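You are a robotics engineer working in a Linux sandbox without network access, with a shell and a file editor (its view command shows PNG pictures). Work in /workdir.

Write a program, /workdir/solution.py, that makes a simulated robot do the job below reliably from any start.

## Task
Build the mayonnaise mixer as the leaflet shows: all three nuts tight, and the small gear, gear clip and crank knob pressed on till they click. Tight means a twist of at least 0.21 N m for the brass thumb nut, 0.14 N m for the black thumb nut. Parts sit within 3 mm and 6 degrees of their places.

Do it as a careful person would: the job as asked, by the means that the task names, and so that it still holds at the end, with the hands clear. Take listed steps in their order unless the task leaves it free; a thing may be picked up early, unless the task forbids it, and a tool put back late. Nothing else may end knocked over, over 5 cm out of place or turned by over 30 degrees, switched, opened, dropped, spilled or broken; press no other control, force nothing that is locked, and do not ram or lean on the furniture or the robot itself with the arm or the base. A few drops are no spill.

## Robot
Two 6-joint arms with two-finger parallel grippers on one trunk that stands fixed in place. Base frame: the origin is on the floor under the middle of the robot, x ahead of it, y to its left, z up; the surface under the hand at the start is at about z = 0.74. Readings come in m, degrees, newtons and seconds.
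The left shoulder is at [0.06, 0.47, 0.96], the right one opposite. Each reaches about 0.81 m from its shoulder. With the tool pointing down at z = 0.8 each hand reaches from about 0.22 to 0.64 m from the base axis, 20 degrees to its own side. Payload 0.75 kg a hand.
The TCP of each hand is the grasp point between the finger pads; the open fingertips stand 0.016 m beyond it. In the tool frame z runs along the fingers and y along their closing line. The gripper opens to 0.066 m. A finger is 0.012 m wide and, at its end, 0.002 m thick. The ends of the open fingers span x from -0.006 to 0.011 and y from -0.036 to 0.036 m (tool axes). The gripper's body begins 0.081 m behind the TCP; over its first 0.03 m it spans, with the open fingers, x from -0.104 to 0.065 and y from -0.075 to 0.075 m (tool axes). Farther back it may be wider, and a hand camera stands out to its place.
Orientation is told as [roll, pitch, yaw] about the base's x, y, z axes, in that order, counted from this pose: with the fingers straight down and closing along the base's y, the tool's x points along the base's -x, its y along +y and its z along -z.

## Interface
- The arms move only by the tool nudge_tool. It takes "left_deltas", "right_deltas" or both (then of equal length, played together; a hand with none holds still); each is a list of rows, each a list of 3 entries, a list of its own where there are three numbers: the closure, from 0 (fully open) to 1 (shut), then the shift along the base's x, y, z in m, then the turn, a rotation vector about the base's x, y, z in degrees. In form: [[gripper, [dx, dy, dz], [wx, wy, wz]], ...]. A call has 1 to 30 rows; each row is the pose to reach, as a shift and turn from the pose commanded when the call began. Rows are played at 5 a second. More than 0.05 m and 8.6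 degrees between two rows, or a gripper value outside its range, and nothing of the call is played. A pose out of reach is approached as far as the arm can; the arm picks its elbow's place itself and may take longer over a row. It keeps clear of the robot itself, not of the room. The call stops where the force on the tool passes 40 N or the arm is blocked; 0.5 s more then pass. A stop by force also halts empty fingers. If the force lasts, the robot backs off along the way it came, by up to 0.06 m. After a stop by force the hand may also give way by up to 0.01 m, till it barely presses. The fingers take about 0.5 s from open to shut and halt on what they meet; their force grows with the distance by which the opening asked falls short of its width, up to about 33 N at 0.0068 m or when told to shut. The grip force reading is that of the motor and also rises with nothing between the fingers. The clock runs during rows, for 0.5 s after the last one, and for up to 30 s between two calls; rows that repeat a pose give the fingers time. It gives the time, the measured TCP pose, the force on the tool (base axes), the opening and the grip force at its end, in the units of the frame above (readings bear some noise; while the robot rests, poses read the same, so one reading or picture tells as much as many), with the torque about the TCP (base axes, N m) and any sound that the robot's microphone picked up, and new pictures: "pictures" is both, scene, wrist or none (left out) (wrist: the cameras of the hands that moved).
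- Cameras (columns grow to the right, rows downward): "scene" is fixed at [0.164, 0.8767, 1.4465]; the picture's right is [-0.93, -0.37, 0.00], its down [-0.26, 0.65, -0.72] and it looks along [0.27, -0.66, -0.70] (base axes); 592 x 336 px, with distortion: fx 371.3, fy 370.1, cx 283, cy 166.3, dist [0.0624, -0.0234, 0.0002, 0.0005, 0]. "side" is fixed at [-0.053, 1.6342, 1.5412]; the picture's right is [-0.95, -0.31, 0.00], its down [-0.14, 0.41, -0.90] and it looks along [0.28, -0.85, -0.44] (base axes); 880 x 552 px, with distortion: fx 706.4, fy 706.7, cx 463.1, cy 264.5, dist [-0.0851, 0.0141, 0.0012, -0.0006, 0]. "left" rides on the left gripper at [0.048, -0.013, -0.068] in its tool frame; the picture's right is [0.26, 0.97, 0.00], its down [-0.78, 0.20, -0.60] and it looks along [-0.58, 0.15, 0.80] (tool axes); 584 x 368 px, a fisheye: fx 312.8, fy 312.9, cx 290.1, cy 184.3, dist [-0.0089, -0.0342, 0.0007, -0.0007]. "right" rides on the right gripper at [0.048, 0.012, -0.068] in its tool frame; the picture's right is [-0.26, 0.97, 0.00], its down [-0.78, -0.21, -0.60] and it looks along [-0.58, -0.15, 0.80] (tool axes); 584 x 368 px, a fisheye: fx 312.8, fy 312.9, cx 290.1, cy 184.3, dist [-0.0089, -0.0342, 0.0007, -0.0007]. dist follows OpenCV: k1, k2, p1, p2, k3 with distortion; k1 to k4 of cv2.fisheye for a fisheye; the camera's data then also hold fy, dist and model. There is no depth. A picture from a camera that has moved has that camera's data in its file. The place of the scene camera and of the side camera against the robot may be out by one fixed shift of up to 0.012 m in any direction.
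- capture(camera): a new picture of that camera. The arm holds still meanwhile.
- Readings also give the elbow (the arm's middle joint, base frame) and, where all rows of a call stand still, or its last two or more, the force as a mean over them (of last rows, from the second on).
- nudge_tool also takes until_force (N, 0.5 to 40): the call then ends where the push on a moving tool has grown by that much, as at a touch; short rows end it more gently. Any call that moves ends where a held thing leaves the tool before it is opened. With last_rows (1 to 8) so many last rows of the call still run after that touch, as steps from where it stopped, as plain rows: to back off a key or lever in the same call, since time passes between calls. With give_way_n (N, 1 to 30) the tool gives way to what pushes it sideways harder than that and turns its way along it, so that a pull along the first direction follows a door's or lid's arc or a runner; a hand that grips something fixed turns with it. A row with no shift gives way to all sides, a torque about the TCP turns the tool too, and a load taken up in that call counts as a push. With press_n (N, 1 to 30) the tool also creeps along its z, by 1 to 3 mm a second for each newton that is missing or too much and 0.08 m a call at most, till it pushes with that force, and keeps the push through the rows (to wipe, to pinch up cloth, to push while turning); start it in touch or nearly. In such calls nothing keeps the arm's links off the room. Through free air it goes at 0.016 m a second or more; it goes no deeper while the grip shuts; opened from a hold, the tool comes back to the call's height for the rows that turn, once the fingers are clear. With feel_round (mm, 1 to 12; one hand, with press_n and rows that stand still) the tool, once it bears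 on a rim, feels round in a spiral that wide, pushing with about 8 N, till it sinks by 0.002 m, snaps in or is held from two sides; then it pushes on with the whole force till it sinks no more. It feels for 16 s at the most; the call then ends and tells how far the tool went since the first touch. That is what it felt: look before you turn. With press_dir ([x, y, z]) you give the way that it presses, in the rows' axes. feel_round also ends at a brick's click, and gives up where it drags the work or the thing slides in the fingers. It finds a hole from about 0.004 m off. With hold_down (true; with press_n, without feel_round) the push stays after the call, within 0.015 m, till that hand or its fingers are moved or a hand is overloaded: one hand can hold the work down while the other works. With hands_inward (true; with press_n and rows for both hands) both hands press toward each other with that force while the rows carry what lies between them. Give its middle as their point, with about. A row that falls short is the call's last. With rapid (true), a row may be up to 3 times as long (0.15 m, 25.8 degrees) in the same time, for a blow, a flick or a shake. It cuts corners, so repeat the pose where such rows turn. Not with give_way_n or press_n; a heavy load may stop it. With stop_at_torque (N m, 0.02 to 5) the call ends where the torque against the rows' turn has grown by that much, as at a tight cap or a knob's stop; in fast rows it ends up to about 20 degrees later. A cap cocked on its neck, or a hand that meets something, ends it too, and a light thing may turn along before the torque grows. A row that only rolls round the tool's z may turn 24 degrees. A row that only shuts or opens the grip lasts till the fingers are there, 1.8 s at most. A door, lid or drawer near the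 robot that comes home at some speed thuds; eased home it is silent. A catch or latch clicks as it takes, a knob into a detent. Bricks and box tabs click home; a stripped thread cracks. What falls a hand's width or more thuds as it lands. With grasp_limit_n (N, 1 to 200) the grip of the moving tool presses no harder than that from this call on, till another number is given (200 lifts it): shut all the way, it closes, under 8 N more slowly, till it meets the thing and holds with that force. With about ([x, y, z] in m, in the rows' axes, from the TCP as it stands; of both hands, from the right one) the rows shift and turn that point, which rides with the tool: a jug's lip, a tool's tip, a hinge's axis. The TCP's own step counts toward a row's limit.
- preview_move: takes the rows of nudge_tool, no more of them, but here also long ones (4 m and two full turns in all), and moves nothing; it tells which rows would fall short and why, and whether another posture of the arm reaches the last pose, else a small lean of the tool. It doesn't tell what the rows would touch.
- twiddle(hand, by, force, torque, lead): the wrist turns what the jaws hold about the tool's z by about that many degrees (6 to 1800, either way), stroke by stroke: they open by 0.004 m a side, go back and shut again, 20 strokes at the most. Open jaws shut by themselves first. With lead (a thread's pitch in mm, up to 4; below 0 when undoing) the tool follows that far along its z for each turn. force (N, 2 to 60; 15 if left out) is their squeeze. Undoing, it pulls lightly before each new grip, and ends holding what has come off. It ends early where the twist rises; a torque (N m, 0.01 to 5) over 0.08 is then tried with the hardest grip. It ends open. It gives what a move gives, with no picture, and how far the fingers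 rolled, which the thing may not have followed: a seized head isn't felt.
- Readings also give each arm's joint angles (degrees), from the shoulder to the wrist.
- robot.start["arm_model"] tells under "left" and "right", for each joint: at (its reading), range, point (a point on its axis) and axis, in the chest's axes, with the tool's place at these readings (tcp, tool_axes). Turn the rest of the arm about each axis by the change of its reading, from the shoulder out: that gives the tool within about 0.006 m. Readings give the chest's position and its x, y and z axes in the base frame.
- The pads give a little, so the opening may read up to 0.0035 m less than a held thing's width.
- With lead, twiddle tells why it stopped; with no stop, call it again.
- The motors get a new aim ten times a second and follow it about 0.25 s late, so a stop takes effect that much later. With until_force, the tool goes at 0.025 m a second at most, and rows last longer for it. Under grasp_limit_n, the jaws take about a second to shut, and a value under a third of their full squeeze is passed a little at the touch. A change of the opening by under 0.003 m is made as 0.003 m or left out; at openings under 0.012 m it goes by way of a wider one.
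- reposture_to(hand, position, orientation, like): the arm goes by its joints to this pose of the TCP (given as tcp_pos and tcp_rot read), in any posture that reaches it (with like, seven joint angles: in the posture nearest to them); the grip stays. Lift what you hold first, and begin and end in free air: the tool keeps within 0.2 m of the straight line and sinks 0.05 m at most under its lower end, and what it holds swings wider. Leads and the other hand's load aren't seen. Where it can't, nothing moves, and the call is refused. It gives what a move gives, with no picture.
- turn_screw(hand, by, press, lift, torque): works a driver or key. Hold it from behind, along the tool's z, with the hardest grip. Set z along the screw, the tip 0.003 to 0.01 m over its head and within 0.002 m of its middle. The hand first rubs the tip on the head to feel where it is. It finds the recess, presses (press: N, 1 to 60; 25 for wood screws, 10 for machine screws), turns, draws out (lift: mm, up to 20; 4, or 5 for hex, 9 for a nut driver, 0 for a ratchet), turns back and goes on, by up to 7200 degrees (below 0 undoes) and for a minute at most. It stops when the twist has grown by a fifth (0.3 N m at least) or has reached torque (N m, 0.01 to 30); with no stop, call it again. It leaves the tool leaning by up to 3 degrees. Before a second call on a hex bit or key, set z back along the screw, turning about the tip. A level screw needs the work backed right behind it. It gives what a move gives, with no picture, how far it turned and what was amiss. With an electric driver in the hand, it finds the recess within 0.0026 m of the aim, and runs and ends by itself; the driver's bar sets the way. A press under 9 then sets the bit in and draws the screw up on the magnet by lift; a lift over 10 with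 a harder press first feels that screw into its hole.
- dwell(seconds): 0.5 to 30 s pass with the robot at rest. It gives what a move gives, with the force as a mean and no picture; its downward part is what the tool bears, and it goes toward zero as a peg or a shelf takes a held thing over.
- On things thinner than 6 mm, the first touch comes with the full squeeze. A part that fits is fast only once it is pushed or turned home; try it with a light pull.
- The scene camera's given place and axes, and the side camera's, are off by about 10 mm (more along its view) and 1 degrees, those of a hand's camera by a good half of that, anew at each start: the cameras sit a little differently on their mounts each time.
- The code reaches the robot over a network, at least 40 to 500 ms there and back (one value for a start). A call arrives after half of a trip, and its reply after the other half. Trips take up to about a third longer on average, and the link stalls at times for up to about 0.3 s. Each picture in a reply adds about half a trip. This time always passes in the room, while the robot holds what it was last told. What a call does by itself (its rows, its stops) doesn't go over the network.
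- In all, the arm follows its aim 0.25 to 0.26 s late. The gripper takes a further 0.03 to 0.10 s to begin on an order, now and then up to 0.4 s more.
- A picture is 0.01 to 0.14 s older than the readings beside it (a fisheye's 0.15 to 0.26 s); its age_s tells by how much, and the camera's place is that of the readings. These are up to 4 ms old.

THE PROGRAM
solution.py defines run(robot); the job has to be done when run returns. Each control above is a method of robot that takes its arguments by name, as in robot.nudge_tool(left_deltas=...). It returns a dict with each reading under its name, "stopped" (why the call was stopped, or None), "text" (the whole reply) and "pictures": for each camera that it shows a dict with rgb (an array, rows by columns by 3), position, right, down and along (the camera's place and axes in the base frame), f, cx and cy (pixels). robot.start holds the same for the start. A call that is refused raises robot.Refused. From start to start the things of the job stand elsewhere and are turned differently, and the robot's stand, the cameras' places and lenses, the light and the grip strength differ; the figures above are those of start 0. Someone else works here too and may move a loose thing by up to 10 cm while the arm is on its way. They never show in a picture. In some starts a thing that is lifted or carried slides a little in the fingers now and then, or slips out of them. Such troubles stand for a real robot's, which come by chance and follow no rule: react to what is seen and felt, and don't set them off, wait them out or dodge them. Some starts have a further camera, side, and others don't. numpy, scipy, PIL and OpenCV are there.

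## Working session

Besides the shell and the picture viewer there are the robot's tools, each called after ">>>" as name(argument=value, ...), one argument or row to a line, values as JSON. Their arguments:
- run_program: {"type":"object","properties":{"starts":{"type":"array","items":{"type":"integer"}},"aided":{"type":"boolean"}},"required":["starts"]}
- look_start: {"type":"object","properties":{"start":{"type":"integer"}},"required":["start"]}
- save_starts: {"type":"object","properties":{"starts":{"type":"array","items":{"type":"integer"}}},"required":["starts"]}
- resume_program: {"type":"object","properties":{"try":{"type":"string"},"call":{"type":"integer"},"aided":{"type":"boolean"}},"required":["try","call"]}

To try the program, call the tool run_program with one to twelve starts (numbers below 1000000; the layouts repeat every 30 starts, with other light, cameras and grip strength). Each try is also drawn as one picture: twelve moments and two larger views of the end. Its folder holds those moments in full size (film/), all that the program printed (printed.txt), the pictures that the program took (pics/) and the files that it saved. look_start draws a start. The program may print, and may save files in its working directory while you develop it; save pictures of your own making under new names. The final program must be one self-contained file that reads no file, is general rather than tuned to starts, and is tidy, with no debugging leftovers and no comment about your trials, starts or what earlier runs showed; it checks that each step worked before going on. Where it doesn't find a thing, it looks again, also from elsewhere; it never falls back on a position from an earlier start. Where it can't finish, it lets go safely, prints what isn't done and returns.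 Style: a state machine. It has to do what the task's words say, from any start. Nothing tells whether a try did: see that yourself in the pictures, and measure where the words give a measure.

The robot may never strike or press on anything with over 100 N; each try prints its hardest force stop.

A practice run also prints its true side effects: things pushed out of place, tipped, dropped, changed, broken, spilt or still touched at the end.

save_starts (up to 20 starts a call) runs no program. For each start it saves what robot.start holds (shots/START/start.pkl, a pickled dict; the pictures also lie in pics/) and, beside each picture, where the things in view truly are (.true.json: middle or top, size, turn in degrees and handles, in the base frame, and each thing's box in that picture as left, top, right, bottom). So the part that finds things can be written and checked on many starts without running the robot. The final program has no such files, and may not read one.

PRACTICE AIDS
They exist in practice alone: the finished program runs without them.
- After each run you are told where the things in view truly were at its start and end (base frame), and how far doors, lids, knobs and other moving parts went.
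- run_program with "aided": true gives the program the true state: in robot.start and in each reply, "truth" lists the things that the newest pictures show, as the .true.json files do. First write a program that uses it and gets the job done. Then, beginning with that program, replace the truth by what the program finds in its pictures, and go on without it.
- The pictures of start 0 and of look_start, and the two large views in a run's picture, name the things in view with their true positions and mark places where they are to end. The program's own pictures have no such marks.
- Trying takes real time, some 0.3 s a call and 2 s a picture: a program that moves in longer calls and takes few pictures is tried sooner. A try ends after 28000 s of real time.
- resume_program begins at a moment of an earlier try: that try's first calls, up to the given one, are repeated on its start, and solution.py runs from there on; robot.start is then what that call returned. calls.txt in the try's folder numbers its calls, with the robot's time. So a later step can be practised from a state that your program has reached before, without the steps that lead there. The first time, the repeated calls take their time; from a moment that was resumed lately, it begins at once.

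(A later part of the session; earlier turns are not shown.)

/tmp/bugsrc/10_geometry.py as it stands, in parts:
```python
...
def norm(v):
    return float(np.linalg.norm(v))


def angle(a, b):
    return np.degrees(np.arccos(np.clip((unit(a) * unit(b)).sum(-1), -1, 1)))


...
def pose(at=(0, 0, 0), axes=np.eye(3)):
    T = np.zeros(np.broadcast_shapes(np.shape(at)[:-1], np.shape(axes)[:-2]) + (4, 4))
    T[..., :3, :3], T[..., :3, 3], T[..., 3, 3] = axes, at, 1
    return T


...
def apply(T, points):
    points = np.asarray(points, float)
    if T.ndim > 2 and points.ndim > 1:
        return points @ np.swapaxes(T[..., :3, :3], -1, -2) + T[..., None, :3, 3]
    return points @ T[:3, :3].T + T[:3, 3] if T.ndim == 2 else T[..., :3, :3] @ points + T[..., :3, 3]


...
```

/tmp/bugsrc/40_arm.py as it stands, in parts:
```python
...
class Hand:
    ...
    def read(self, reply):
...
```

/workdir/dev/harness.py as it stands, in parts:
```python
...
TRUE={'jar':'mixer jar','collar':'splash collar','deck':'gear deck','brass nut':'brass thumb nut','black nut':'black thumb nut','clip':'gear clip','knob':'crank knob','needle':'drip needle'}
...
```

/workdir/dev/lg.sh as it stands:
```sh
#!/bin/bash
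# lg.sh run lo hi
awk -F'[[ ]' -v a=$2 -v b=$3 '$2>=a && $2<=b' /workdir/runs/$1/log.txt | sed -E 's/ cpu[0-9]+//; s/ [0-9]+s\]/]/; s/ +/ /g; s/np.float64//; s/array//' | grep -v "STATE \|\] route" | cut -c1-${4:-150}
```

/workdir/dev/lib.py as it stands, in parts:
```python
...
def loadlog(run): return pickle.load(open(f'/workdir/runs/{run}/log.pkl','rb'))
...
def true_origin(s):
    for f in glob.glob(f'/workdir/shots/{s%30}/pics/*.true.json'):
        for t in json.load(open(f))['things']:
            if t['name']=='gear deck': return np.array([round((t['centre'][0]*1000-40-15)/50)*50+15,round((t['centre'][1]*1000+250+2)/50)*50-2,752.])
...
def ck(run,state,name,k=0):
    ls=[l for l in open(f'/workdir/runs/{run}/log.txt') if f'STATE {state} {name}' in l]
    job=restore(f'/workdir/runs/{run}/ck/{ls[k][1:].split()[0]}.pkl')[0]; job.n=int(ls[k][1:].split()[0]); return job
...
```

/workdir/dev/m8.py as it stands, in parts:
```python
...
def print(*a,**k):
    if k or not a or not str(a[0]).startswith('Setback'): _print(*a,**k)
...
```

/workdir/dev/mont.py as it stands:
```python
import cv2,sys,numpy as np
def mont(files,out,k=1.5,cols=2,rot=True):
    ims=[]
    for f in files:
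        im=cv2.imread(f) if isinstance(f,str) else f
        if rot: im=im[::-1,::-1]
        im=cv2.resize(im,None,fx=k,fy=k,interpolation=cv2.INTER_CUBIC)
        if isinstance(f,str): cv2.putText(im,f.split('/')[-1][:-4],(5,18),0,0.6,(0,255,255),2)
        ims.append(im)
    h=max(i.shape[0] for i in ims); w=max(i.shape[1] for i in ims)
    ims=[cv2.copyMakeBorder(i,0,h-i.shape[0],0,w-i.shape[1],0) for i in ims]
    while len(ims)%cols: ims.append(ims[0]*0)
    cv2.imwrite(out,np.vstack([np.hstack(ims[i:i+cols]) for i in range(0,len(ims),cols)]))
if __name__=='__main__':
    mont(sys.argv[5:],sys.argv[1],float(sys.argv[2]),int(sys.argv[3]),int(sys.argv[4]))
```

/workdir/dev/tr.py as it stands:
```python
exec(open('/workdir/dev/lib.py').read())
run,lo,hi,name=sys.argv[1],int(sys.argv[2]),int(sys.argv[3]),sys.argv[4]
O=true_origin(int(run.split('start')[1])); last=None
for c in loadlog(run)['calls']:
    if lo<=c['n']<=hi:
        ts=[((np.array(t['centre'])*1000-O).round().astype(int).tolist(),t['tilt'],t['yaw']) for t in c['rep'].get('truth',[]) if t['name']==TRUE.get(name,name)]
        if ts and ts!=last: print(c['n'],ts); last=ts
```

>>> run_program(
  starts=[361,362,370,371,372,376,380,383,384,385,386,389],
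  aided=true,
)

```text
start 361: the program ran to its end; ended at 1198 s after 475 calls; force stops 0; side effects: none; picture: runs/037_start361/film.png
truly, at the start (base frame, m): mixer jar middle [0.575, 0.138, 0.789], turned -90.0 degrees; beater middle [0.374, 0.113, 0.808], turned 111.0 degrees; splash collar middle [0.612, 0.306, 0.759], turned -25.0 degrees; gear deck middle [0.555, -0.302, 0.785], turned -90.0 degrees; middle gear middle [0.564, -0.35, 0.757], turned 147.0 degrees; large gear middle [0.399, -0.242, 0.763], turned -90.0 degrees; oil dripper middle [0.441, 0.34, 0.778], turned 109.0 degrees; drip needle middle [0.512, 0.317, 0.758], turned -53.0 degrees; lemon dripper middle [0.388, 0.252, 0.778], turned -123.0 degrees; drip needle middle [0.483, 0.201, 0.758], turned 136.0 degrees; brass thumb nut middle [0.354, -0.158, 0.759], turned 64.0 degrees; brass thumb nut middle [0.412, -0.443, 0.759], turned -180.0 degrees; small gear middle [0.595, -0.224, 0.762], turned -90.0 degrees; gear clip middle [0.39, -0.117, 0.759], turned -90.0 degrees; black thumb nut middle [0.39, -0.052, 0.759], turned -90.0 degrees; crank knob middle [0.39, 0.013, 0.781], turned -90.0 degrees
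truly, at the end (base frame, m): mixer jar middle [0.514, -0.052, 0.807], turned -88.0 degrees; beater middle [0.514, -0.052, 0.831], turned 87.0 degrees; splash collar middle [0.514, -0.051, 0.845], turned -110.0 degrees; gear deck middle [0.549, -0.052, 0.881], turned -90.0 degrees; middle gear middle [0.547, -0.052, 0.875], turned 107.0 degrees; large gear middle [0.608, -0.053, 0.881], turned -91.0 degrees; oil dripper middle [0.488, -0.028, 0.885], turned 172.0 degrees; drip needle middle [0.489, -0.027, 0.899], turned 69.0 degrees; lemon dripper middle [0.487, -0.075, 0.885], turned -62.0 degrees; drip needle middle [0.488, -0.075, 0.899], turned 50.0 degrees; brass thumb nut middle [0.5, 0.033, 0.885], turned 128.0 degrees; brass thumb nut middle [0.5, -0.137, 0.885], turned 97.0 degrees; small gear middle [0.514, -0.052, 0.881], turned -79.0 degrees; gear clip middle [0.548, -0.052, 0.888], turned -47.0 degrees; black thumb nut middle [0.609, -0.053, 0.908], turned -62.0 degrees; crank knob middle [0.637, -0.053, 0.906], turned -72.0 degrees
built

start 362: the program ran to its end; ended at 1217 s after 525 calls; force stops 0; side effects: none; picture: runs/037_start362/film.png
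truly, at the start (base frame, m): mixer jar middle [0.532, 0.145, 0.789], turned 171.0 degrees; beater middle [0.38, 0.154, 0.808], turned -86.0 degrees; splash collar middle [0.626, 0.317, 0.757], turned 57.0 degrees; gear deck middle [0.555, -0.302, 0.785], turned -90.0 degrees; middle gear middle [0.584, -0.423, 0.757], turned 96.0 degrees; large gear middle [0.392, -0.343, 0.763], turned 83.0 degrees; oil dripper middle [0.482, 0.386, 0.766], turned -13.0 degrees; drip needle middle [0.482, 0.342, 0.757], turned 60.0 degrees; lemon dripper middle [0.416, 0.221, 0.778], turned 180.0 degrees; drip needle middle [0.381, 0.327, 0.758], turned 38.0 degrees; brass thumb nut middle [0.346, -0.146, 0.759], turned 95.0 degrees; brass thumb nut middle [0.349, -0.436, 0.759], turned 129.0 degrees; small gear middle [0.595, -0.224, 0.762], turned -90.0 degrees; gear clip middle [0.39, -0.117, 0.759], turned -90.0 degrees; black thumb nut middle [0.39, -0.052, 0.759], turned -90.0 degrees; crank knob middle [0.396, 0.077, 0.762], turned -6.0 degrees
truly, at the end (base frame, m): mixer jar middle [0.515, -0.053, 0.807], turned 114.0 degrees; beater middle [0.514, -0.053, 0.831], turned -112.0 degrees; splash collar middle [0.515, -0.055, 0.845], turned 0.0 degrees; gear deck middle [0.548, -0.051, 0.881], turned -90.0 degrees; middle gear middle [0.547, -0.052, 0.875], turned 164.0 degrees; large gear middle [0.607, -0.051, 0.881], turned -92.0 degrees; oil dripper middle [0.485, -0.028, 0.885], turned -135.0 degrees; drip needle middle [0.486, -0.029, 0.899], turned 2.0 degrees; lemon dripper middle [0.486, -0.075, 0.885], turned 48.0 degrees; drip needle middle [0.486, -0.073, 0.899], turned 83.0 degrees; brass thumb nut middle [0.499, 0.033, 0.885], turned -68.0 degrees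; brass thumb nut middle [0.5, -0.137, 0.884], turned 120.0 degrees; small gear middle [0.514, -0.052, 0.881], turned -97.0 degrees; gear clip middle [0.547, -0.051, 0.888], turned -26.0 degrees; black thumb nut middle [0.607, -0.051, 0.908], turned -65.0 degrees; crank knob middle [0.636, -0.052, 0.906], turned -176.0 degrees
built

start 370: the program ran to its end; ended at 1142 s after 451 calls; force stops 0; side effects: none; picture: runs/037_start370/film.png
truly, at the start (base frame, m): mixer jar middle [0.525, 0.088, 0.789], turned -90.0 degrees; beater middle [0.329, 0.085, 0.808], turned 91.0 degrees; splash collar middle [0.525, 0.233, 0.759], turned -90.0 degrees; gear deck middle [0.505, -0.352, 0.785], turned -90.0 degrees; middle gear middle [0.606, -0.479, 0.753], turned -160.0 degrees; large gear middle [0.349, -0.292, 0.763], turned -90.0 degrees; oil dripper middle [0.386, 0.196, 0.778], turned -138.0 degrees; drip needle middle [0.387, 0.248, 0.758], turned 157.0 degrees; lemon dripper middle [0.488, 0.325, 0.766], turned -164.0 degrees; drip needle middle [0.334, 0.341, 0.746], turned -11.0 degrees; brass thumb nut middle [0.379, -0.498, 0.759], turned -94.0 degrees; brass thumb nut middle [0.443, -0.488, 0.759], turned -72.0 degrees; small gear middle [0.633, -0.365, 0.75], turned 107.0 degrees; gear clip middle [0.355, -0.166, 0.759], turned -159.0 degrees; black thumb nut middle [0.34, -0.102, 0.759], turned -90.0 degrees; crank knob middle [0.335, -0.001, 0.762], turned 173.0 degrees
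truly, at the end (base frame, m): mixer jar middle [0.464, -0.101, 0.807], turned -132.0 degrees; beater middle [0.464, -0.102, 0.831], turned 90.0 degrees; splash collar middle [0.464, -0.103, 0.845], turned -176.0 degrees; gear deck middle [0.498, -0.102, 0.881], turned -90.0 degrees; middle gear middle [0.497, -0.103, 0.875], turned -147.0 degrees; large gear middle [0.557, -0.102, 0.881], turned -94.0 degrees; oil dripper middle [0.435, -0.079, 0.885], turned 45.0 degrees; drip needle middle [0.435, -0.128, 0.899], turned 46.0 degrees; lemon dripper middle [0.436, -0.127, 0.885], turned -134.0 degrees; drip needle middle [0.434, -0.079, 0.899], turned 132.0 degrees; brass thumb nut middle [0.45, -0.187, 0.884], turned -150.0 degrees; brass thumb nut middle [0.449, -0.017, 0.885], turned 158.0 degrees; small gear middle [0.463, -0.102, 0.881], turned 142.0 degrees; gear clip middle [0.497, -0.102, 0.888], turned -115.0 degrees; black thumb nut middle [0.558, -0.102, 0.908], turned -84.0 degrees; crank knob middle [0.586, -0.104, 0.906], turned -87.0 degrees
built

start 371: the program ran to its end; ended at 1581 s after 572 calls; force stops 0; side effects: none; picture: runs/037_start371/film.png
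truly, at the start (base frame, m): mixer jar middle [0.55, 0.179, 0.789], turned 5.0 degrees; beater middle [0.385, 0.178, 0.808], turned -90.0 degrees; splash collar middle [0.586, 0.365, 0.757], turned -134.0 degrees; gear deck middle [0.505, -0.252, 0.785], turned -90.0 degrees; middle gear middle [0.575, -0.361, 0.757], turned -81.0 degrees; large gear middle [0.349, -0.192, 0.763], turned -90.0 degrees; oil dripper middle [0.329, 0.433, 0.766], turned 106.0 degrees; drip needle middle [0.397, 0.296, 0.758], turned -76.0 degrees; lemon dripper middle [0.403, 0.368, 0.778], turned 92.0 degrees; drip needle middle [0.302, 0.31, 0.757], turned -70.0 degrees; brass thumb nut middle [0.373, -0.401, 0.759], turned 153.0 degrees; brass thumb nut middle [0.328, -0.342, 0.759], turned 52.0 degrees; small gear middle [0.617, -0.271, 0.75], turned -16.0 degrees; gear clip middle [0.359, -0.046, 0.759], turned 112.0 degrees; black thumb nut middle [0.34, -0.002, 0.759], turned -90.0 degrees; crank knob middle [0.358, 0.047, 0.762], turned 79.0 degrees
truly, at the end (base frame, m): mixer jar middle [0.466, -0.003, 0.807], turned -26.0 degrees; beater middle [0.466, -0.002, 0.831], turned -158.0 degrees; splash collar middle [0.467, -0.002, 0.845], turned -177.0 degrees; gear deck middle [0.499, -0.001, 0.881], turned -90.0 degrees; middle gear middle [0.498, -0.002, 0.875], turned -138.0 degrees; large gear middle [0.558, -0.001, 0.881], turned -90.0 degrees; oil dripper middle [0.436, 0.024, 0.885], turned -179.0 degrees; drip needle middle [0.435, -0.026, 0.899], turned -14.0 degrees; lemon dripper middle [0.436, -0.025, 0.885], turned -67.0 degrees; drip needle middle [0.436, 0.025, 0.899], turned 94.0 degrees; brass thumb nut middle [0.45, -0.087, 0.885], turned 24.0 degrees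; brass thumb nut middle [0.449, 0.083, 0.885], turned -50.0 degrees; small gear middle [0.465, -0.002, 0.881], turned 26.0 degrees; gear clip middle [0.498, -0.001, 0.888], turned 112.0 degrees; black thumb nut middle [0.558, -0.001, 0.908], turned -164.0 degrees; crank knob middle [0.587, -0.001, 0.906], turned 83.0 degrees
built

start 372: the program ran to its end; ended at 2253 s after 675 calls; force stops 0; side effects: none; picture: runs/037_start372/film.png
truly, at the start (base frame, m): mixer jar middle [0.559, 0.19, 0.789], turned 155.0 degrees; beater middle [0.387, 0.16, 0.808], turned 10.0 degrees; splash collar middle [0.626, 0.357, 0.755], turned 37.0 degrees; gear deck middle [0.555, -0.302, 0.785], turned -90.0 degrees; middle gear middle [0.708, -0.278, 0.745], turned 117.0 degrees; large gear middle [0.415, -0.258, 0.763], turned 88.0 degrees; oil dripper middle [0.485, 0.32, 0.778], turned 55.0 degrees; drip needle middle [0.37, 0.246, 0.758], turned -8.0 degrees; lemon dripper middle [0.385, 0.396, 0.755], turned -178.0 degrees; drip needle middle [0.349, 0.295, 0.757], turned 164.0 degrees; brass thumb nut middle [0.382, -0.382, 0.759], turned 106.0 degrees; brass thumb nut middle [0.489, -0.446, 0.759], turned -2.0 degrees; small gear middle [0.595, -0.224, 0.762], turned -90.0 degrees; gear clip middle [0.413, -0.118, 0.759], turned 165.0 degrees; black thumb nut middle [0.39, -0.052, 0.759], turned -90.0 degrees; crank knob middle [0.498, 0.087, 0.763], turned 94.0 degrees
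truly, at the end (base frame, m): mixer jar middle [0.515, -0.053, 0.807], turned 74.0 degrees; beater middle [0.515, -0.053, 0.831], turned -171.0 degrees; splash collar middle [0.515, -0.052, 0.845], turned 54.0 degrees; gear deck middle [0.549, -0.052, 0.881], turned -90.0 degrees; middle gear middle [0.547, -0.052, 0.875], turned 93.0 degrees; large gear middle [0.607, -0.051, 0.881], turned -89.0 degrees; oil dripper middle [0.486, -0.029, 0.885], turned -53.0 degrees; drip needle middle [0.485, -0.075, 0.899], turned 44.0 degrees; lemon dripper middle [0.486, -0.076, 0.885], turned 51.0 degrees; drip needle middle [0.485, -0.029, 0.899], turned 29.0 degrees; brass thumb nut middle [0.499, 0.033, 0.885], turned -143.0 degrees; brass thumb nut middle [0.5, -0.137, 0.885], turned -38.0 degrees; small gear middle [0.515, -0.052, 0.881], turned -132.0 degrees; gear clip middle [0.547, -0.052, 0.888], turned -135.0 degrees; black thumb nut middle [0.608, -0.051, 0.908], turned -70.0 degrees; crank knob middle [0.636, -0.051, 0.906], turned 127.0 degrees
built

start 376: the program ran to its end; ended at 1409 s after 542 calls; force stops 0; side effects: none; picture: runs/037_start376/film.png
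truly, at the start (base frame, m): mixer jar middle [0.475, 0.188, 0.789], turned -90.0 degrees; beater middle [0.335, 0.178, 0.808], turned -90.0 degrees; splash collar middle [0.512, 0.333, 0.759], turned 97.0 degrees; gear deck middle [0.455, -0.252, 0.785], turned -90.0 degrees; middle gear middle [0.537, -0.353, 0.757], turned 138.0 degrees; large gear middle [0.313, -0.172, 0.763], turned 9.0 degrees; oil dripper middle [0.404, 0.355, 0.778], turned -123.0 degrees; drip needle middle [0.382, 0.402, 0.77], turned 100.0 degrees; lemon dripper middle [0.325, 0.451, 0.754], turned -3.0 degrees; drip needle middle [0.283, 0.25, 0.758], turned -142.0 degrees; brass thumb nut middle [0.339, -0.366, 0.759], turned -149.0 degrees; brass thumb nut middle [0.395, -0.396, 0.759], turned 50.0 degrees; small gear middle [0.454, -0.415, 0.756], turned 163.0 degrees; gear clip middle [0.29, -0.067, 0.759], turned -90.0 degrees; black thumb nut middle [0.29, -0.002, 0.759], turned -90.0 degrees; crank knob middle [0.29, 0.063, 0.781], turned -90.0 degrees
truly, at the end (base frame, m): mixer jar middle [0.415, -0.002, 0.807], turned -119.0 degrees; beater middle [0.415, -0.002, 0.831], turned -38.0 degrees; splash collar middle [0.415, -0.002, 0.845], turned 9.0 degrees; gear deck middle [0.449, -0.001, 0.881], turned -90.0 degrees; middle gear middle [0.447, -0.001, 0.875], turned -156.0 degrees; large gear middle [0.508, -0.001, 0.881], turned -92.0 degrees; oil dripper middle [0.387, 0.023, 0.885], turned -179.0 degrees; drip needle middle [0.386, -0.027, 0.899], turned 90.0 degrees; lemon dripper middle [0.386, -0.025, 0.885], turned -27.0 degrees; drip needle middle [0.385, 0.023, 0.899], turned 73.0 degrees; brass thumb nut middle [0.4, 0.083, 0.885], turned -7.0 degrees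; brass thumb nut middle [0.4, -0.087, 0.885], turned -71.0 degrees; small gear middle [0.415, -0.002, 0.881], turned -47.0 degrees; gear clip middle [0.447, -0.001, 0.888], turned -74.0 degrees; black thumb nut middle [0.508, -0.001, 0.908], turned -55.0 degrees; crank knob middle [0.537, -0.002, 0.906], turned -134.0 degrees
built

start 380: the program ran to its end; ended at 1161 s after 485 calls; force stops 2, the hardest at 40 N; side effects: none; picture: runs/037_start380/film.png
truly, at the start (base frame, m): mixer jar middle [0.475, 0.038, 0.789], turned -90.0 degrees; beater middle [0.31, 0.022, 0.808], turned 179.0 degrees; splash collar middle [0.475, 0.183, 0.759], turned -90.0 degrees; gear deck middle [0.455, -0.402, 0.785], turned -90.0 degrees; middle gear middle [0.672, -0.423, 0.745], turned 30.0 degrees; large gear middle [0.299, -0.342, 0.763], turned -90.0 degrees; oil dripper middle [0.455, 0.28, 0.766], turned -88.0 degrees; drip needle middle [0.335, 0.116, 0.758], turned -1.0 degrees; lemon dripper middle [0.345, 0.236, 0.778], turned 47.0 degrees; drip needle middle [0.392, 0.146, 0.758], turned 170.0 degrees; brass thumb nut middle [0.274, -0.459, 0.759], turned -130.0 degrees; brass thumb nut middle [0.281, -0.539, 0.759], turned 130.0 degrees; small gear middle [0.495, -0.324, 0.762], turned -90.0 degrees; gear clip middle [0.311, -0.198, 0.759], turned 35.0 degrees; black thumb nut middle [0.294, -0.134, 0.759], turned -93.0 degrees; crank knob middle [0.29, -0.087, 0.781], turned -90.0 degrees
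truly, at the end (base frame, m): mixer jar middle [0.414, -0.153, 0.807], turned -174.0 degrees; beater middle [0.414, -0.153, 0.831], turned -164.0 degrees; splash collar middle [0.414, -0.152, 0.845], turned -48.0 degrees; gear deck middle [0.448, -0.152, 0.881], turned -90.0 degrees; middle gear middle [0.447, -0.152, 0.875], turned 35.0 degrees; large gear middle [0.507, -0.152, 0.881], turned -97.0 degrees; oil dripper middle [0.385, -0.128, 0.885], turned 50.0 degrees; drip needle middle [0.384, -0.129, 0.899], turned 66.0 degrees; lemon dripper middle [0.385, -0.176, 0.885], turned 107.0 degrees; drip needle middle [0.387, -0.176, 0.899], turned 93.0 degrees; brass thumb nut middle [0.399, -0.068, 0.884], turned -149.0 degrees; brass thumb nut middle [0.4, -0.238, 0.884], turned 7.0 degrees; small gear middle [0.414, -0.152, 0.881], turned -39.0 degrees; gear clip middle [0.447, -0.152, 0.888], turned 111.0 degrees; black thumb nut middle [0.507, -0.151, 0.907], turned -153.0 degrees; crank knob middle [0.536, -0.155, 0.906], turned -67.0 degrees
built

start 383: the program ran to its end; ended at 2481 s after 817 calls; force stops 1, the hardest at 40 N; side effects: mixer clip on the floor; picture: runs/037_start383/film.png
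truly, at the start (base frame, m): mixer jar middle [0.555, 0.083, 0.789], turned 178.0 degrees; beater middle [0.385, 0.078, 0.808], turned -90.0 degrees; splash collar middle [0.521, 0.316, 0.756], turned 132.0 degrees; gear deck middle [0.504, -0.352, 0.785], turned -90.0 degrees; middle gear middle [0.621, -0.517, 0.745], turned -54.0 degrees; large gear middle [0.349, -0.292, 0.763], turned -90.0 degrees; oil dripper middle [0.323, 0.335, 0.766], turned 21.0 degrees; drip needle middle [0.37, 0.243, 0.758], turned 59.0 degrees; lemon dripper middle [0.381, 0.152, 0.778], turned 31.0 degrees; drip needle middle [0.339, 0.271, 0.758], turned -79.0 degrees; brass thumb nut middle [0.366, -0.511, 0.753], turned -66.0 degrees; brass thumb nut middle [0.305, -0.432, 0.759], turned 33.0 degrees; small gear middle [0.616, -0.162, 0.75], turned 84.0 degrees; gear clip middle [0.34, -0.167, 0.759], turned -90.0 degrees; black thumb nut middle [0.34, -0.102, 0.759], turned -90.0 degrees; crank knob middle [0.34, -0.037, 0.781], turned -90.0 degrees
truly, at the end (base frame, m): 
Not done: ['clip', 'needle']

start 384: the program ran to its end; ended at 2032 s after 809 calls; force stops 2, the hardest at 40 N; side effects: none; picture: runs/037_start384/film.png
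truly, at the start (base frame, m): mixer jar middle [0.65, 0.232, 0.789], turned -157.0 degrees; beater middle [0.512, 0.195, 0.808], turned -172.0 degrees; splash collar middle [0.666, 0.421, 0.754], turned -55.0 degrees; gear deck middle [0.605, -0.252, 0.785], turned -90.0 degrees; middle gear middle [0.758, -0.357, 0.745], turned -50.0 degrees; large gear middle [0.449, -0.192, 0.763], turned -90.0 degrees; oil dripper middle [0.498, 0.467, 0.754], turned -16.0 degrees; drip needle middle [0.414, 0.388, 0.756], turned -16.0 degrees; lemon dripper middle [0.421, 0.298, 0.778], turned -9.0 degrees; drip needle middle [0.539, 0.395, 0.758], turned -93.0 degrees; brass thumb nut middle [0.511, -0.39, 0.759], turned -149.0 degrees; brass thumb nut middle [0.406, -0.283, 0.759], turned -7.0 degrees; small gear middle [0.621, -0.386, 0.762], turned 24.0 degrees; gear clip middle [0.44, -0.067, 0.759], turned -90.0 degrees; black thumb nut middle [0.44, -0.002, 0.759], turned -90.0 degrees; crank knob middle [0.44, 0.063, 0.781], turned -90.0 degrees
truly, at the end (base frame, m): mixer jar middle [0.544, -0.024, 0.807], turned -145.0 degrees; beater middle [0.519, 0.098, 0.782], turned 167.0 degrees; splash collar middle [0.543, -0.025, 0.845], turned -71.0 degrees; gear deck middle [0.576, -0.027, 0.881], turned -94.0 degrees; middle gear middle [0.575, -0.026, 0.875], turned -31.0 degrees; large gear middle [0.635, -0.031, 0.881], turned -94.0 degrees; oil dripper middle [0.515, 0.002, 0.885], turned -67.0 degrees; drip needle middle [0.513, -0.044, 0.899], turned 40.0 degrees; lemon dripper middle [0.512, -0.046, 0.885], turned 32.0 degrees; drip needle middle [0.517, 0.003, 0.899], turned -6.0 degrees; brass thumb nut middle [0.522, -0.108, 0.885], turned -106.0 degrees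; brass thumb nut middle [0.534, 0.061, 0.885], turned 63.0 degrees; small gear middle [0.543, -0.023, 0.88], turned 18.0 degrees; gear clip middle [0.575, -0.027, 0.888], turned -48.0 degrees; black thumb nut middle [0.635, -0.031, 0.908], turned -14.0 degrees; crank knob middle [0.664, -0.033, 0.906], turned -77.0 degrees
Not done: ['beater', 'small gear']

start 385: the program ran to its end; ended at 1449 s after 512 calls; force stops 0; side effects: none; picture: runs/037_start385/film.png
truly, at the start (base frame, m): mixer jar middle [0.561, 0.187, 0.789], turned 93.0 degrees; beater middle [0.322, 0.163, 0.808], turned -95.0 degrees; splash collar middle [0.562, 0.335, 0.759], turned 95.0 degrees; gear deck middle [0.505, -0.252, 0.785], turned -90.0 degrees; middle gear middle [0.52, -0.188, 0.757], turned 38.0 degrees; large gear middle [0.349, -0.192, 0.763], turned -90.0 degrees; oil dripper middle [0.396, 0.243, 0.778], turned -144.0 degrees; drip needle middle [0.325, 0.401, 0.753], turned -59.0 degrees; lemon dripper middle [0.406, 0.385, 0.778], turned 1.0 degrees; drip needle middle [0.385, 0.415, 0.746], turned 99.0 degrees; brass thumb nut middle [0.296, -0.294, 0.759], turned 104.0 degrees; brass thumb nut middle [0.44, -0.388, 0.759], turned -58.0 degrees; small gear middle [0.606, -0.384, 0.756], turned 175.0 degrees; gear clip middle [0.34, -0.067, 0.759], turned -90.0 degrees; black thumb nut middle [0.34, -0.002, 0.759], turned -90.0 degrees; crank knob middle [0.34, 0.063, 0.781], turned -90.0 degrees
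truly, at the end (base frame, m): mixer jar middle [0.464, -0.002, 0.807], turned 62.0 degrees; beater middle [0.464, -0.002, 0.831], turned -148.0 degrees; splash collar middle [0.463, -0.003, 0.845], turned 84.0 degrees; gear deck middle [0.499, -0.002, 0.881], turned -90.0 degrees; middle gear middle [0.497, -0.001, 0.875], turned -4.0 degrees; large gear middle [0.558, -0.002, 0.881], turned -89.0 degrees; oil dripper middle [0.435, 0.022, 0.885], turned -90.0 degrees; drip needle middle [0.438, -0.025, 0.899], turned 92.0 degrees; lemon dripper middle [0.437, -0.026, 0.885], turned 48.0 degrees; drip needle middle [0.436, 0.024, 0.899], turned -60.0 degrees; brass thumb nut middle [0.45, 0.083, 0.885], turned -5.0 degrees; brass thumb nut middle [0.45, -0.087, 0.885], turned -102.0 degrees; small gear middle [0.464, -0.002, 0.881], turned -154.0 degrees; gear clip middle [0.497, -0.002, 0.888], turned -90.0 degrees; black thumb nut middle [0.558, -0.002, 0.908], turned -160.0 degrees; crank knob middle [0.587, -0.001, 0.906], turned -120.0 degrees
built

start 386: the program ran to its end; ended at 1406 s after 556 calls; force stops 0; side effects: none; picture: runs/037_start386/film.png
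truly, at the start (base frame, m): mixer jar middle [0.525, 0.138, 0.789], turned -90.0 degrees; beater middle [0.314, 0.148, 0.808], turned -1.0 degrees; splash collar middle [0.548, 0.371, 0.755], turned 154.0 degrees; gear deck middle [0.505, -0.302, 0.785], turned -90.0 degrees; middle gear middle [0.613, -0.359, 0.751], turned 31.0 degrees; large gear middle [0.319, -0.251, 0.763], turned 179.0 degrees; oil dripper middle [0.53, 0.242, 0.778], turned -67.0 degrees; drip needle middle [0.293, 0.328, 0.754], turned -48.0 degrees; lemon dripper middle [0.466, 0.241, 0.778], turned -134.0 degrees; drip needle middle [0.384, 0.365, 0.746], turned -68.0 degrees; brass thumb nut middle [0.322, -0.39, 0.759], turned -47.0 degrees; brass thumb nut middle [0.393, -0.285, 0.759], turned 98.0 degrees; small gear middle [0.624, -0.299, 0.75], turned -11.0 degrees; gear clip middle [0.365, -0.127, 0.759], turned 0.0 degrees; black thumb nut middle [0.344, -0.075, 0.759], turned 92.0 degrees; crank knob middle [0.34, 0.013, 0.781], turned -90.0 degrees
truly, at the end (base frame, m): mixer jar middle [0.465, -0.054, 0.807], turned -136.0 degrees; beater middle [0.465, -0.053, 0.831], turned -40.0 degrees; splash collar middle [0.466, -0.055, 0.845], turned 49.0 degrees; gear deck middle [0.499, -0.052, 0.881], turned -90.0 degrees; middle gear middle [0.497, -0.052, 0.875], turned 41.0 degrees; large gear middle [0.558, -0.052, 0.881], turned -85.0 degrees; oil dripper middle [0.436, -0.028, 0.885], turned -46.0 degrees; drip needle middle [0.438, -0.075, 0.899], turned -135.0 degrees; lemon dripper middle [0.437, -0.076, 0.885], turned 108.0 degrees; drip needle middle [0.438, -0.028, 0.899], turned 166.0 degrees; brass thumb nut middle [0.45, -0.137, 0.885], turned 173.0 degrees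; brass thumb nut middle [0.45, 0.033, 0.885], turned 180.0 degrees; small gear middle [0.465, -0.052, 0.881], turned 24.0 degrees; gear clip middle [0.497, -0.052, 0.888], turned 61.0 degrees; black thumb nut middle [0.558, -0.052, 0.908], turned -172.0 degrees; crank knob middle [0.586, -0.049, 0.906], turned 157.0 degrees
built

start 389: the program ran to its end; ended at 1278 s after 527 calls; force stops 1, the hardest at 40 N; side effects: none; picture: runs/037_start389/film.png
truly, at the start (base frame, m): mixer jar middle [0.525, 0.088, 0.789], turned -90.0 degrees; beater middle [0.335, 0.084, 0.808], turned -146.0 degrees; splash collar middle [0.42, 0.338, 0.753], turned -168.0 degrees; gear deck middle [0.505, -0.352, 0.785], turned -90.0 degrees; middle gear middle [0.515, -0.422, 0.757], turned -67.0 degrees; large gear middle [0.459, -0.517, 0.76], turned 179.0 degrees; oil dripper middle [0.525, 0.194, 0.778], turned 22.0 degrees; drip needle middle [0.374, 0.221, 0.758], turned -154.0 degrees; lemon dripper middle [0.321, 0.319, 0.766], turned 8.0 degrees; drip needle middle [0.561, 0.285, 0.758], turned 101.0 degrees; brass thumb nut middle [0.297, -0.411, 0.759], turned 31.0 degrees; brass thumb nut middle [0.318, -0.498, 0.759], turned -49.0 degrees; small gear middle [0.615, -0.145, 0.75], turned 136.0 degrees; gear clip middle [0.335, -0.051, 0.759], turned -83.0 degrees; black thumb nut middle [0.357, -0.106, 0.759], turned 101.0 degrees; crank knob middle [0.356, 0.009, 0.763], turned 54.0 degrees
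truly, at the end (base frame, m): mixer jar middle [0.464, -0.1, 0.807], turned -135.0 degrees; beater middle [0.464, -0.101, 0.831], turned -140.0 degrees; splash collar middle [0.463, -0.1, 0.845], turned 40.0 degrees; gear deck middle [0.499, -0.101, 0.881], turned -90.0 degrees; middle gear middle [0.497, -0.101, 0.875], turned -58.0 degrees; large gear middle [0.558, -0.101, 0.881], turned -93.0 degrees; oil dripper middle [0.436, -0.077, 0.885], turned 169.0 degrees; drip needle middle [0.437, -0.127, 0.899], turned 104.0 degrees; lemon dripper middle [0.437, -0.125, 0.885], turned -83.0 degrees; drip needle middle [0.435, -0.077, 0.899], turned 68.0 degrees; brass thumb nut middle [0.45, -0.017, 0.885], turned -131.0 degrees; brass thumb nut middle [0.45, -0.187, 0.885], turned 29.0 degrees; small gear middle [0.464, -0.101, 0.881], turned 113.0 degrees; gear clip middle [0.497, -0.101, 0.888], turned -70.0 degrees; black thumb nut middle [0.558, -0.101, 0.908], turned 103.0 degrees; crank knob middle [0.587, -0.103, 0.906], turned 128.0 degrees
built
```

```bash
cd /workdir; for d in runs/037_*; do echo == $d; grep -h "SETBACK\|DROP \|SKIPPED\|CRASH" $d/log.txt | grep -v "on purpose\|TO DROP" | sed -E 's/ cpu[0-9]+//; s/ [0-9]+s\]/]/; s/ +/ /g; s/SETBACK //' | cut -c1-130 | uniq -f1 -c | sed -E 's/^ +1 //; s/^ +//' | head -30; done
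```

```text
== runs/037_start361
[165] DROP brass nut [ -13. -273. 107.] TRUE [ -14 -272 7] z [ 0 15] tilt 0
[228] DROP middle gear [ 65. -85. 150.] TRUE [ 58 -86 23] z [18 28] tilt 0
[274] DROP clip [-109. -44. 116.] TRUE [-107 -34 7] z [ 0 14] tilt 0
== runs/037_start362
[148] DROP brass nut [-163. -100. 81.] TRUE [-178 -102 1] z [-17 19] tilt 54
[201] the small gear is not where it was
[218] DROP small gear [ 72. -206. 99.] TRUE [ 70 -206 10] z [ 0 21] tilt 0
[321] the right hand did not get through (stopped in row 5 (right hand): the held thing left the tool; the commanded pose is now t
[448] DROP lemon dripper [-87. 195. 267.] TRUE [-82 260 15] z [-6 36] tilt 89
== runs/037_start370
[140] DROP brass nut [ 52. -303. 164.] TRUE [ 97 -312 7] z [ 0 15] tilt 180
[187] DROP brass nut [ -4. -281. 105.] TRUE [ 2 -281 7] z [ 0 15] tilt 0
[351] DROP oil dripper [-57. 262. 195.] TRUE [-61 196 14] z [-6 35] tilt 90
== runs/037_start371
[202] DROP middle gear [ 92. -113. 151.] TRUE [ 91 -129 5] z [ 0 10] tilt 0
[273] DROP large gear [ 25. -5. 193.] TRUE [ 16 -31 144] z [112 176] tilt 22
[352] DROP knob [-104. 188. 264.] TRUE [-96 229 10] z [-7 28] tilt 84
[477] the needle does not go on
2 [494] the needle is not in its place
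[516] the needle is not where it was
== runs/037_start372
[125] the beater is not to be seen
2 [157] the beater is not where it was
[275] the right hand did not get through (stopped in row 6 (right hand): the held thing left the tool; the commanded pose is now t
[292] DROP brass nut [ 12. -171. 207.] TRUE [ 89 -159 14] z [-7 36] tilt 90
[306] the small gear is not where it was
[312] the needle is not where it was
[366] DROP small gear [ 84. -175. 127.] TRUE [ 93 -167 10] z [ 0 21] tilt 0
[492] the left arm did not get through (stopped in row 25 (left hand): the held thing left the tool; the commanded pose is now the
[511] DROP knob [-94. 154. 200.] TRUE [-84 127 11] z [-4 25] tilt 85
[624] the needle is not to be seen
== runs/037_start376
[144] DROP brass nut [ 17. 7. 192.] TRUE [ 14 20 125] z [118 133] tilt 0
[269] DROP clip [-139. -51. 72.] TRUE [-139 -52 7] z [ 0 14] tilt 0
[405] DROP lemon dripper [-12. 377. 230.] TRUE [ 21 420 3] z [-17 23] tilt 90
2 [480] the needle is not where it was
== runs/037_start380
2 [62] the jar does not go on
[235] DROP middle gear [ 209. -141. 195.] TRUE [ 186 -147 -7] z [-12 -2] tilt 0
[358] DROP oil dripper [ 88. 389. 189.] TRUE [ 43 375 15] z [-2 32] tilt 90
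[411] there is no free way for the right arm
[437] the needle is not where it was
[454] DROP needle [ -4. 247. 297.] TRUE [-34 266 6] z [-8 19] tilt 83
== runs/037_start383
[153] DROP brass nut [ 0. -207. 130.] TRUE [ -49 -214 7] z [ 0 15] tilt 0
[181] the small gear is not before the fingers
[185] the small gear is not where it was
[243] DROP clip [-10. -1. 165.] TRUE [-37 16 126] z [116 137] tilt 90
[256] the clip is not where it was
[321] the clip is not in the fingers
2 [336] the clip is not before the fingers
[365] the left hand did not get through (stopped in row 6 (left hand): the held thing left the tool; the commanded pose is now the
2 [378] the clip is not where it was
2 [465] the clip is not in its place
[469] SKIPPED clip TRUE [-36 18 126] z [116 137] tilt 90
[501] DROP black nut [-105. 29. 132.] TRUE [-88 67 7] z [ 0 15] tilt 180
[514] the right hand did not get through (stopped in row 4 (right hand): the force on the tool passed its limit at 40 N (the readi
[600] the oil dripper does not go on
[662] the needle is not where it was
[666] the needle is not to be seen
[699] the needle is not where it was
[703] the needle is not to be seen
2 [736] the needle is not where it was
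3 [772] the needle is not to be seen
[814] the needle is not where it was
[814] SKIPPED needle TRUE [ 31 -16 130] z [111 149] tilt 71
== runs/037_start384
[74] DROP beater [-38. 141. 358.] TRUE [-39 108 30] z [-10 69] tilt 98
2 [83] there is no way to take the beater
[85] the beater is not where it was
2 [116] there is no way to take the beater
[118] the beater is not where it was
2 [154] there is no way to take the beater
[156] the beater is not where it was
[156] SKIPPED beater TRUE [-45 101 30] z [-10 69] tilt 98
[164] the fingers are held up at the collar
[226] DROP brass nut [ -17. -129. 181.] TRUE [ 24 -156 7] z [ 0 15] tilt 0
3 [317] the small gear did not click
[386] the small gear is not in its place
6 [429] the small gear did not click
[565] SKIPPED small gear TRUE [-20 -22 128] z [118 139] tilt 0
[650] DROP black nut [-120. 13. 90.] TRUE [-117 17 7] z [ 0 15] tilt 0
[661] the black nut is not before the fingers
== runs/037_start385
[90] DROP collar [110. 229. 204.] TRUE [148 232 4] z [-15 23] tilt 11
[233] DROP middle gear [ 30. -184. 99.] TRUE [ 36 -176 5] z [ 0 10] tilt 0
[338] the knob is not in the fingers
[457] DROP needle [ 18. 179. 196.] TRUE [-27 122 15] z [-4 34] tilt 105
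== runs/037_start386
[265] DROP black nut [-102. 7. 212.] TRUE [-89 54 7] z [ 0 15] tilt 180
[277] the black nut is not where it was
[353] the black nut does not go on
[378] DROP knob [-117. 81. 108.] TRUE [-104 111 10] z [-7 28] tilt 84
[455] the needle is not before the fingers
[475] the needle is not where it was
[527] DROP needle [ 31. 272. 260.] TRUE [ 79 377 6] z [-8 19] tilt 83
== runs/037_start389
[147] DROP brass nut [-128. -295. 96.] TRUE [ -84 -281 7] z [ 0 15] tilt 180
[197] DROP brass nut [ -68. -347. 94.] TRUE [ -27 -345 7] z [ 0 15] tilt 180
[392] the oil dripper is not where it was
[431] DROP lemon dripper [-105. 318. 265.] TRUE [-94 278 15] z [-5 34] tilt 90
[485] the needle is not where it was
```

```bash
cd /workdir; cat > dev/claims.py <<'E'
"""claims.py runs: survey result vs. the truth at that time"""
exec(open('/workdir/dev/lib.py').read())
for run in [r.split('/')[-1] for r in sys.argv[1:]]:
    st=int(run.split('start')[1]); O=true_origin(st); log=loadlog(run); job=ck(run,'choose_part',''); out=[]
    n0=next(int(l[1:].split()[0]) for l in open(f'runs/{run}/log.txt') if 'STATE choose_part' in l)
    for th in job.scene.things[1:]:
        ts={(tuple((np.array(t['centre'])*1000-O).round().astype(int).tolist()),t['tilt']) for cl in log['calls'] if cl['n']<=n0 for t in cl['rep'].get('truth',[]) if t['name']==TRUE.get(th.part.name,th.part.name)}
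        if th.pose is None: out.append(f'MISSING {th.part.name} {ts}'); continue
        c=apply(th.pose,(0,0,th.part.shape.skin[:,2].max()/2)); t=min(ts,key=lambda t:norm(t[0]-c)); d=norm(t[0]-c); a=angle(th.pose[:3,2],Z)
        if th.part.name!='deck' and (d>7 or abs(a-t[1])>12): out.append(f"{th.part.name} at {c.round()} off {d:.0f} tilt {a:.0f} {ts}")
    print(st,n0,*out,sep=' | ')
E
export OMP_NUM_THREADS=1 OPENBLAS_NUM_THREADS=1; python3 dev/claims.py runs/037_* runs/036_*; bash dev/lg.sh 037_start372 40 200 130 | head -70
```

```text
361 | 43
362 | 44
370 | 43
371 | 44
372 | 71 | MISSING beater {((-128, 212, 56), 0), ((-110, 219, 25), 114)} | needle at [  73. -181.   30.] off 527 tilt 0 {((-145, 298, 6), 83), ((-166, 347, 5), 82)}
376 | 44 | needle at [-118.  -65.   30.] off 318 tilt 9 {((-33, 404, 18), 0), ((-132, 252, 6), 83)}
380 | 42 | needle at [ 61. 177.  32.] off 150 tilt 0 {((-80, 268, 6), 83), ((-23, 298, 6), 83)}
383 | 42 | needle at [-120.  -68.   30.] off 414 tilt 10 {((-126, 373, 6), 83), ((-95, 345, 6), 83)}
384 | 44 | needle at [-160.  346.   14.] off 46 tilt 104 {((-26, 397, 6), 83), ((-151, 390, 4), 79)}
385 | 41
386 | 42 | needle at [-80. 412.  10.] off 17 tilt 94 {((-172, 380, 2), 102), ((-81, 417, -6), 83)}
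389 | 44
333 | 43
334 | 42
335 | 43 | needle at [109. -48.   9.] off 404 tilt 76 {((-155, 257, 6), 83), ((141, 502, -6), 83)}
336 | 42 | middle gear at [ 252. -284.    4.] off 12 tilt 32 {((256, -281, -7), 0)}
337 | 42
343 | 43
345 | 44 | needle at [-172.  267.   18.] off 29 tilt 106 {((-159, 289, 6), 83), ((-17, 268, 6), 83)}
347 | 43
349 | 43
351 | 44 | needle at [108.  41.  11.] off 327 tilt 71 {((-98, 295, 6), 83), ((-129, 291, 6), 83)}
354 | 42
357 | 43
[43] leaflet 0.79 [209.18 53.76 -6.76] -8.82
[43] claim deck 0.89 [ 9.21 -250.19 16.46] True
[43] claim collar 0.88 [109.98 409.85 4.7 ] True
[43] claim middle gear 0.68 [ 192.33 -226.94 -7.15] True
[43] claim large gear 0.67 [-100.34 -206.53 6.11] True
[43] claim oil dripper 0.9 [-30.99 372.91 32.2 ] True
[43] claim brass nut 0.83 [ -25.82 -393.98 9.44] True
[43] claim brass nut 0.76 [-133.12 -330.79 9.44] True
[43] claim knob 0.7 [-16.42 137.63 11.06] True
[43] claim lemon dripper 0.63 [-133.77 453.4 2.92] True
[43] claim jar 0.65 [ 43.41 244.17 14.67] True
[43] claim clip 0.79 [-102.51 -66.5 5.97] True
[43] claim small gear 0.72 [ 79.42 -173.2 7.61] True
[43] claim black nut 0.71 [-124.67 -0.66 10.08] True
[43] claim needle 0.51 [-163. 366.86 8.17] True
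[43] claim needle 0.45 [ 73.39 -181.28 50.24] True
[43] claim needle 0.42 [-100.41 -72.32 49.83] False
[74] spot jar 0.59 1213 [ 0.28 -3.17 -0.94] 0.21 -1.14
[74] plan left 3.33 least 1.07 1.18 lean -36 [53.2 0. 62. ] 24
[75] last look 0.59 578 [ 0.49 2.31 -0. 0.4 -0.1 -0. ]
[81] gripped 3.8 4 [-0.48 0.21 0.91 0.35 0.12 -0.63] 33.1
[82] in hand 0.11 386 3.6 [-1.35 0.33 -0.6 -0.09 5.42 0.9 ]
[84] in hand 0.15 434 3.2 [ 0.47 -0.58 0.98 -0.6 0.31 1.21]
[84] parent 0.44 527 [ 0.58 0.2 0.33 -0.01 0. 0.18]
[88] aimed [-0.48 0.89 6.12 0.49 -0.32 -0.03]
[89] entering 0 -2.43 [-0.9 -1.74]
[90] entering 2 -3.61 [-0.61 -0.94]
[91] entering 3.5 -3.59 [-0.64 -1.19]
[91] seating 3 [-0.64 -1.19 1.41 -0.34 -0.11 0.65]
[92] seating 6 [-0.44 -1.11 1.48 -0.4 -0.21 0.8 ]
[97] mixer 0.63 1762 [-0.52 -0.51 1. 0.04 0.4 -0.09] base [0. 0.] 0.0
[97] CHECK jar 0.54 1018 [ 1.67 -0.68 -1.45] 0.39 TRUE [ 0 0 55] z [18 93] tilt 0
[125] SETBACK the beater is not to be seen
[153] claim beater 0.23 [ 91.75 796.74 45.36] True
[155] spot beater 0.09 1199 [-1.4 5.55 -1.51] 1.08 -1.57
[157] spot beater 0.07 1146 [-13.98 13.97 -2.92] 2.37 -3.01
[157] SETBACK the beater is not where it was
[161] claim beater 0.34 [-59.33 805.66 14.97] True
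[161] claim beater 0.28 [-61.66 726.99 18.83] False
[161] claim beater 0.21 [148.9 813.5 16.29] False
[163] spot beater 0.19 1178 [16.12 11.11 4.78] 92.11 -1.16
[165] spot beater 0.21 1149 [ 9.54 17.34 8.34] 91.39 2.06
[165] SETBACK the beater is not where it was
[193] claim beater 0.46 [-111.27 216.59 27.33] True
[193] claim beater 0.46 [198.5 30.12 17.92] False
[196] spot beater 0.51 1209 [-0.4 -0.02 -2.26] 113.1 -2.22
[196] plan left 5.23 least 2.05 1.29 lean 60 [ 0. 0. 70.] 29.6
[197] last look 0.58 517 [-0.33 -1.35 -2.35 0.06 0.53 0.25]
[200] gripped 12.6 13.6 [0.22 0.74 0.27 0.13 0.09 0.19] 32.6
```

```bash
cd /workdir; python3 dev/tr.py 037_start372 1 75 beater | cut -c1-150 | head -30; bash dev/lg.sh 037_start372 1 42 130 | head -30; for r in runs/*start12 runs/*start42 runs/*start72 runs/*start162 ; do python3 dev/tr.py $(basename $r) 1 60 beater 2>/dev/null| cut -c1-150 | tail -1; done
```

```text
1 [([-128, 212, 56], 0, 10.0)]
4 [([-110, 219, 25], 114, -173.0)]
[2] sight 0.78 1229 [ -2.11 -11.08 0.65 -1.17 2.13 2.78]
[2] left calibration 1 0.92 [-455.32 524.41 208.16 0.49 0.19 0.09 -1.63 -0.08 -2.5 4.12 -12.27 -2.12 -0.33 0.04 -0.68]
[3] sight 0.73 1333 [ 1.91 0.12 0.14 0.18 -0.19 0.55]
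[3] left calibration 2 0.87 [-455.89 521.26 205.74 0.84 -0.23 0.28 -1.68 0.24 -2.22 4.14 -12.38 -2.14 -0.24 0.08 -0.64]
[4] sight 0.71 1210 [ 2.69 -0.13 1.48 -0.61 0.12 0.13]
[4] left calibration 3 0.84 [-454.74 522.4 208.76 0.83 0.18 -0.16 -2.01 0.4 -2.18 4.17 -12.3 -2.1 -0.47 0.13 -0.68]
[5] sight 0.73 1261 [-0.53 0.74 -0.42 -0.11 0.03 0.09]
[5] left calibration 4 0.78 [-454.58 522.34 208.7 0.83 0.1 -0.05 -2.02 0.36 -2.24 4.13 -12.33 -2.13 -0.48 0.13 -0.65]
[6] sight 0.75 1304 [-0.24 -0.45 -0.11 -0.06 0. 0.07]
[6] left calibration 5 0.85 [-454.33 522.09 208.55 0.83 0.01 0.06 -2.04 0.33 -2.24 4.19 -12.32 -2.1 -0.46 0.13 -0.65]
[7] sight 0.68 1154 [-0.57 -0.68 -0.77 -0.08 -0.01 0.14]
[7] left calibration 6 0.8 [-454.36 521.88 208.4 0.83 -0.03 0.1 -2.04 0.31 -2.23 4.22 -12.27 -2.02 -0.45 0.13 -0.67]
[8] sight 0.72 1228 [ 0.1 0.77 -0.87 -0.14 0.05 0.06]
[8] left calibration 7 0.81 [-454.47 521.87 208.45 0.84 -0.01 0.09 -2.04 0.3 -2.22 4.2 -12.24 -2. -0.44 0.13 -0.68]
[9] sight 0.7 1306 [-0.88 -1.05 -1.31 0.24 -0.19 -0.14]
[9] left calibration 8 0.9 [-454.92 521.68 209.27 0.87 0.12 0.01 -2.03 0.29 -2.18 4.26 -12.29 -2.01 -0.44 0.13 -0.65]
[10] sight 0.7 1267 [-0.43 -0.53 -0.57 -0.01 -0.18 0.1 ]
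[10] left calibration 9 0.82 [-455.07 521.61 209.32 0.88 0.14 -0.03 -2.03 0.31 -2.18 4.28 -12.31 -2.01 -0.44 0.12 -0.66]
[11] sight 0.7 1204 [-1.21 0.54 -1.48 -0.05 -0.3 0.06]
[11] left calibration 10 0.86 [-455.01 521.63 209.14 0.88 0.11 -0. -2.02 0.31 -2.16 4.28 -12.28 -2.01 -0.43 0.11 -0.68]
[13] sight 0.73 1176 [-7.5 -6.85 -3.9 -1.6 -2.05 -0.8 ]
[13] right calibration 1 0.89 [-463.76 -409.19 204.69 -0.23 -0.31 -0.09 -2.16 -1.16 0.16 -0.79 0.67 10.41 -0.51 0.62 -0.1 ]
[15] sight 0.72 1368 [-4.49 -3.43 0.18 0.84 0.28 0.95]
[15] right calibration 2 0.88 [-461.58 -416.1 205.12 0.75 -0.27 -0.1 -2.33 -1.55 1.11 -0.79 0.61 10.38 -0.61 0.57 -0.15]
[17] sight 0.67 1280 [ 0.05 -0.55 -2.69 0.15 0.28 -0.05]
[17] right calibration 3 0.77 [-461.41 -416.55 205.77 0.82 -0.1 -0.21 -2.36 -1.51 1.29 -0.85 0.62 10.44 -0.63 0.51 -0.24]
[18] sight 0.71 1338 [ 1. 0.35 -1.06 -0.04 0.33 0.06]
[18] right calibration 4 0.84 [-461.96 -417.04 206.72 0.79 0.24 -0.48 -2.27 -1.48 1.22 -0.9 0.72 10.54 -0.62 0.57 -0.24]
[19] sight 0.74 1270 [ 0.68 -0.61 0.07 0.05 0.12 0.07]
[19] right calibration 5 0.84 [-461.83 -417.21 206.8 0.79 0.26 -0.5 -2.26 -1.48 1.2 -1.03 0.71 10.62 -0.62 0.59 -0.22]
1 [([-128, 212, 56], 0, 10.0)]
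37 [([-193, 123, 16], 103, -167.0)]
1 [([-128, 212, 56], 0, 10.0)]
```

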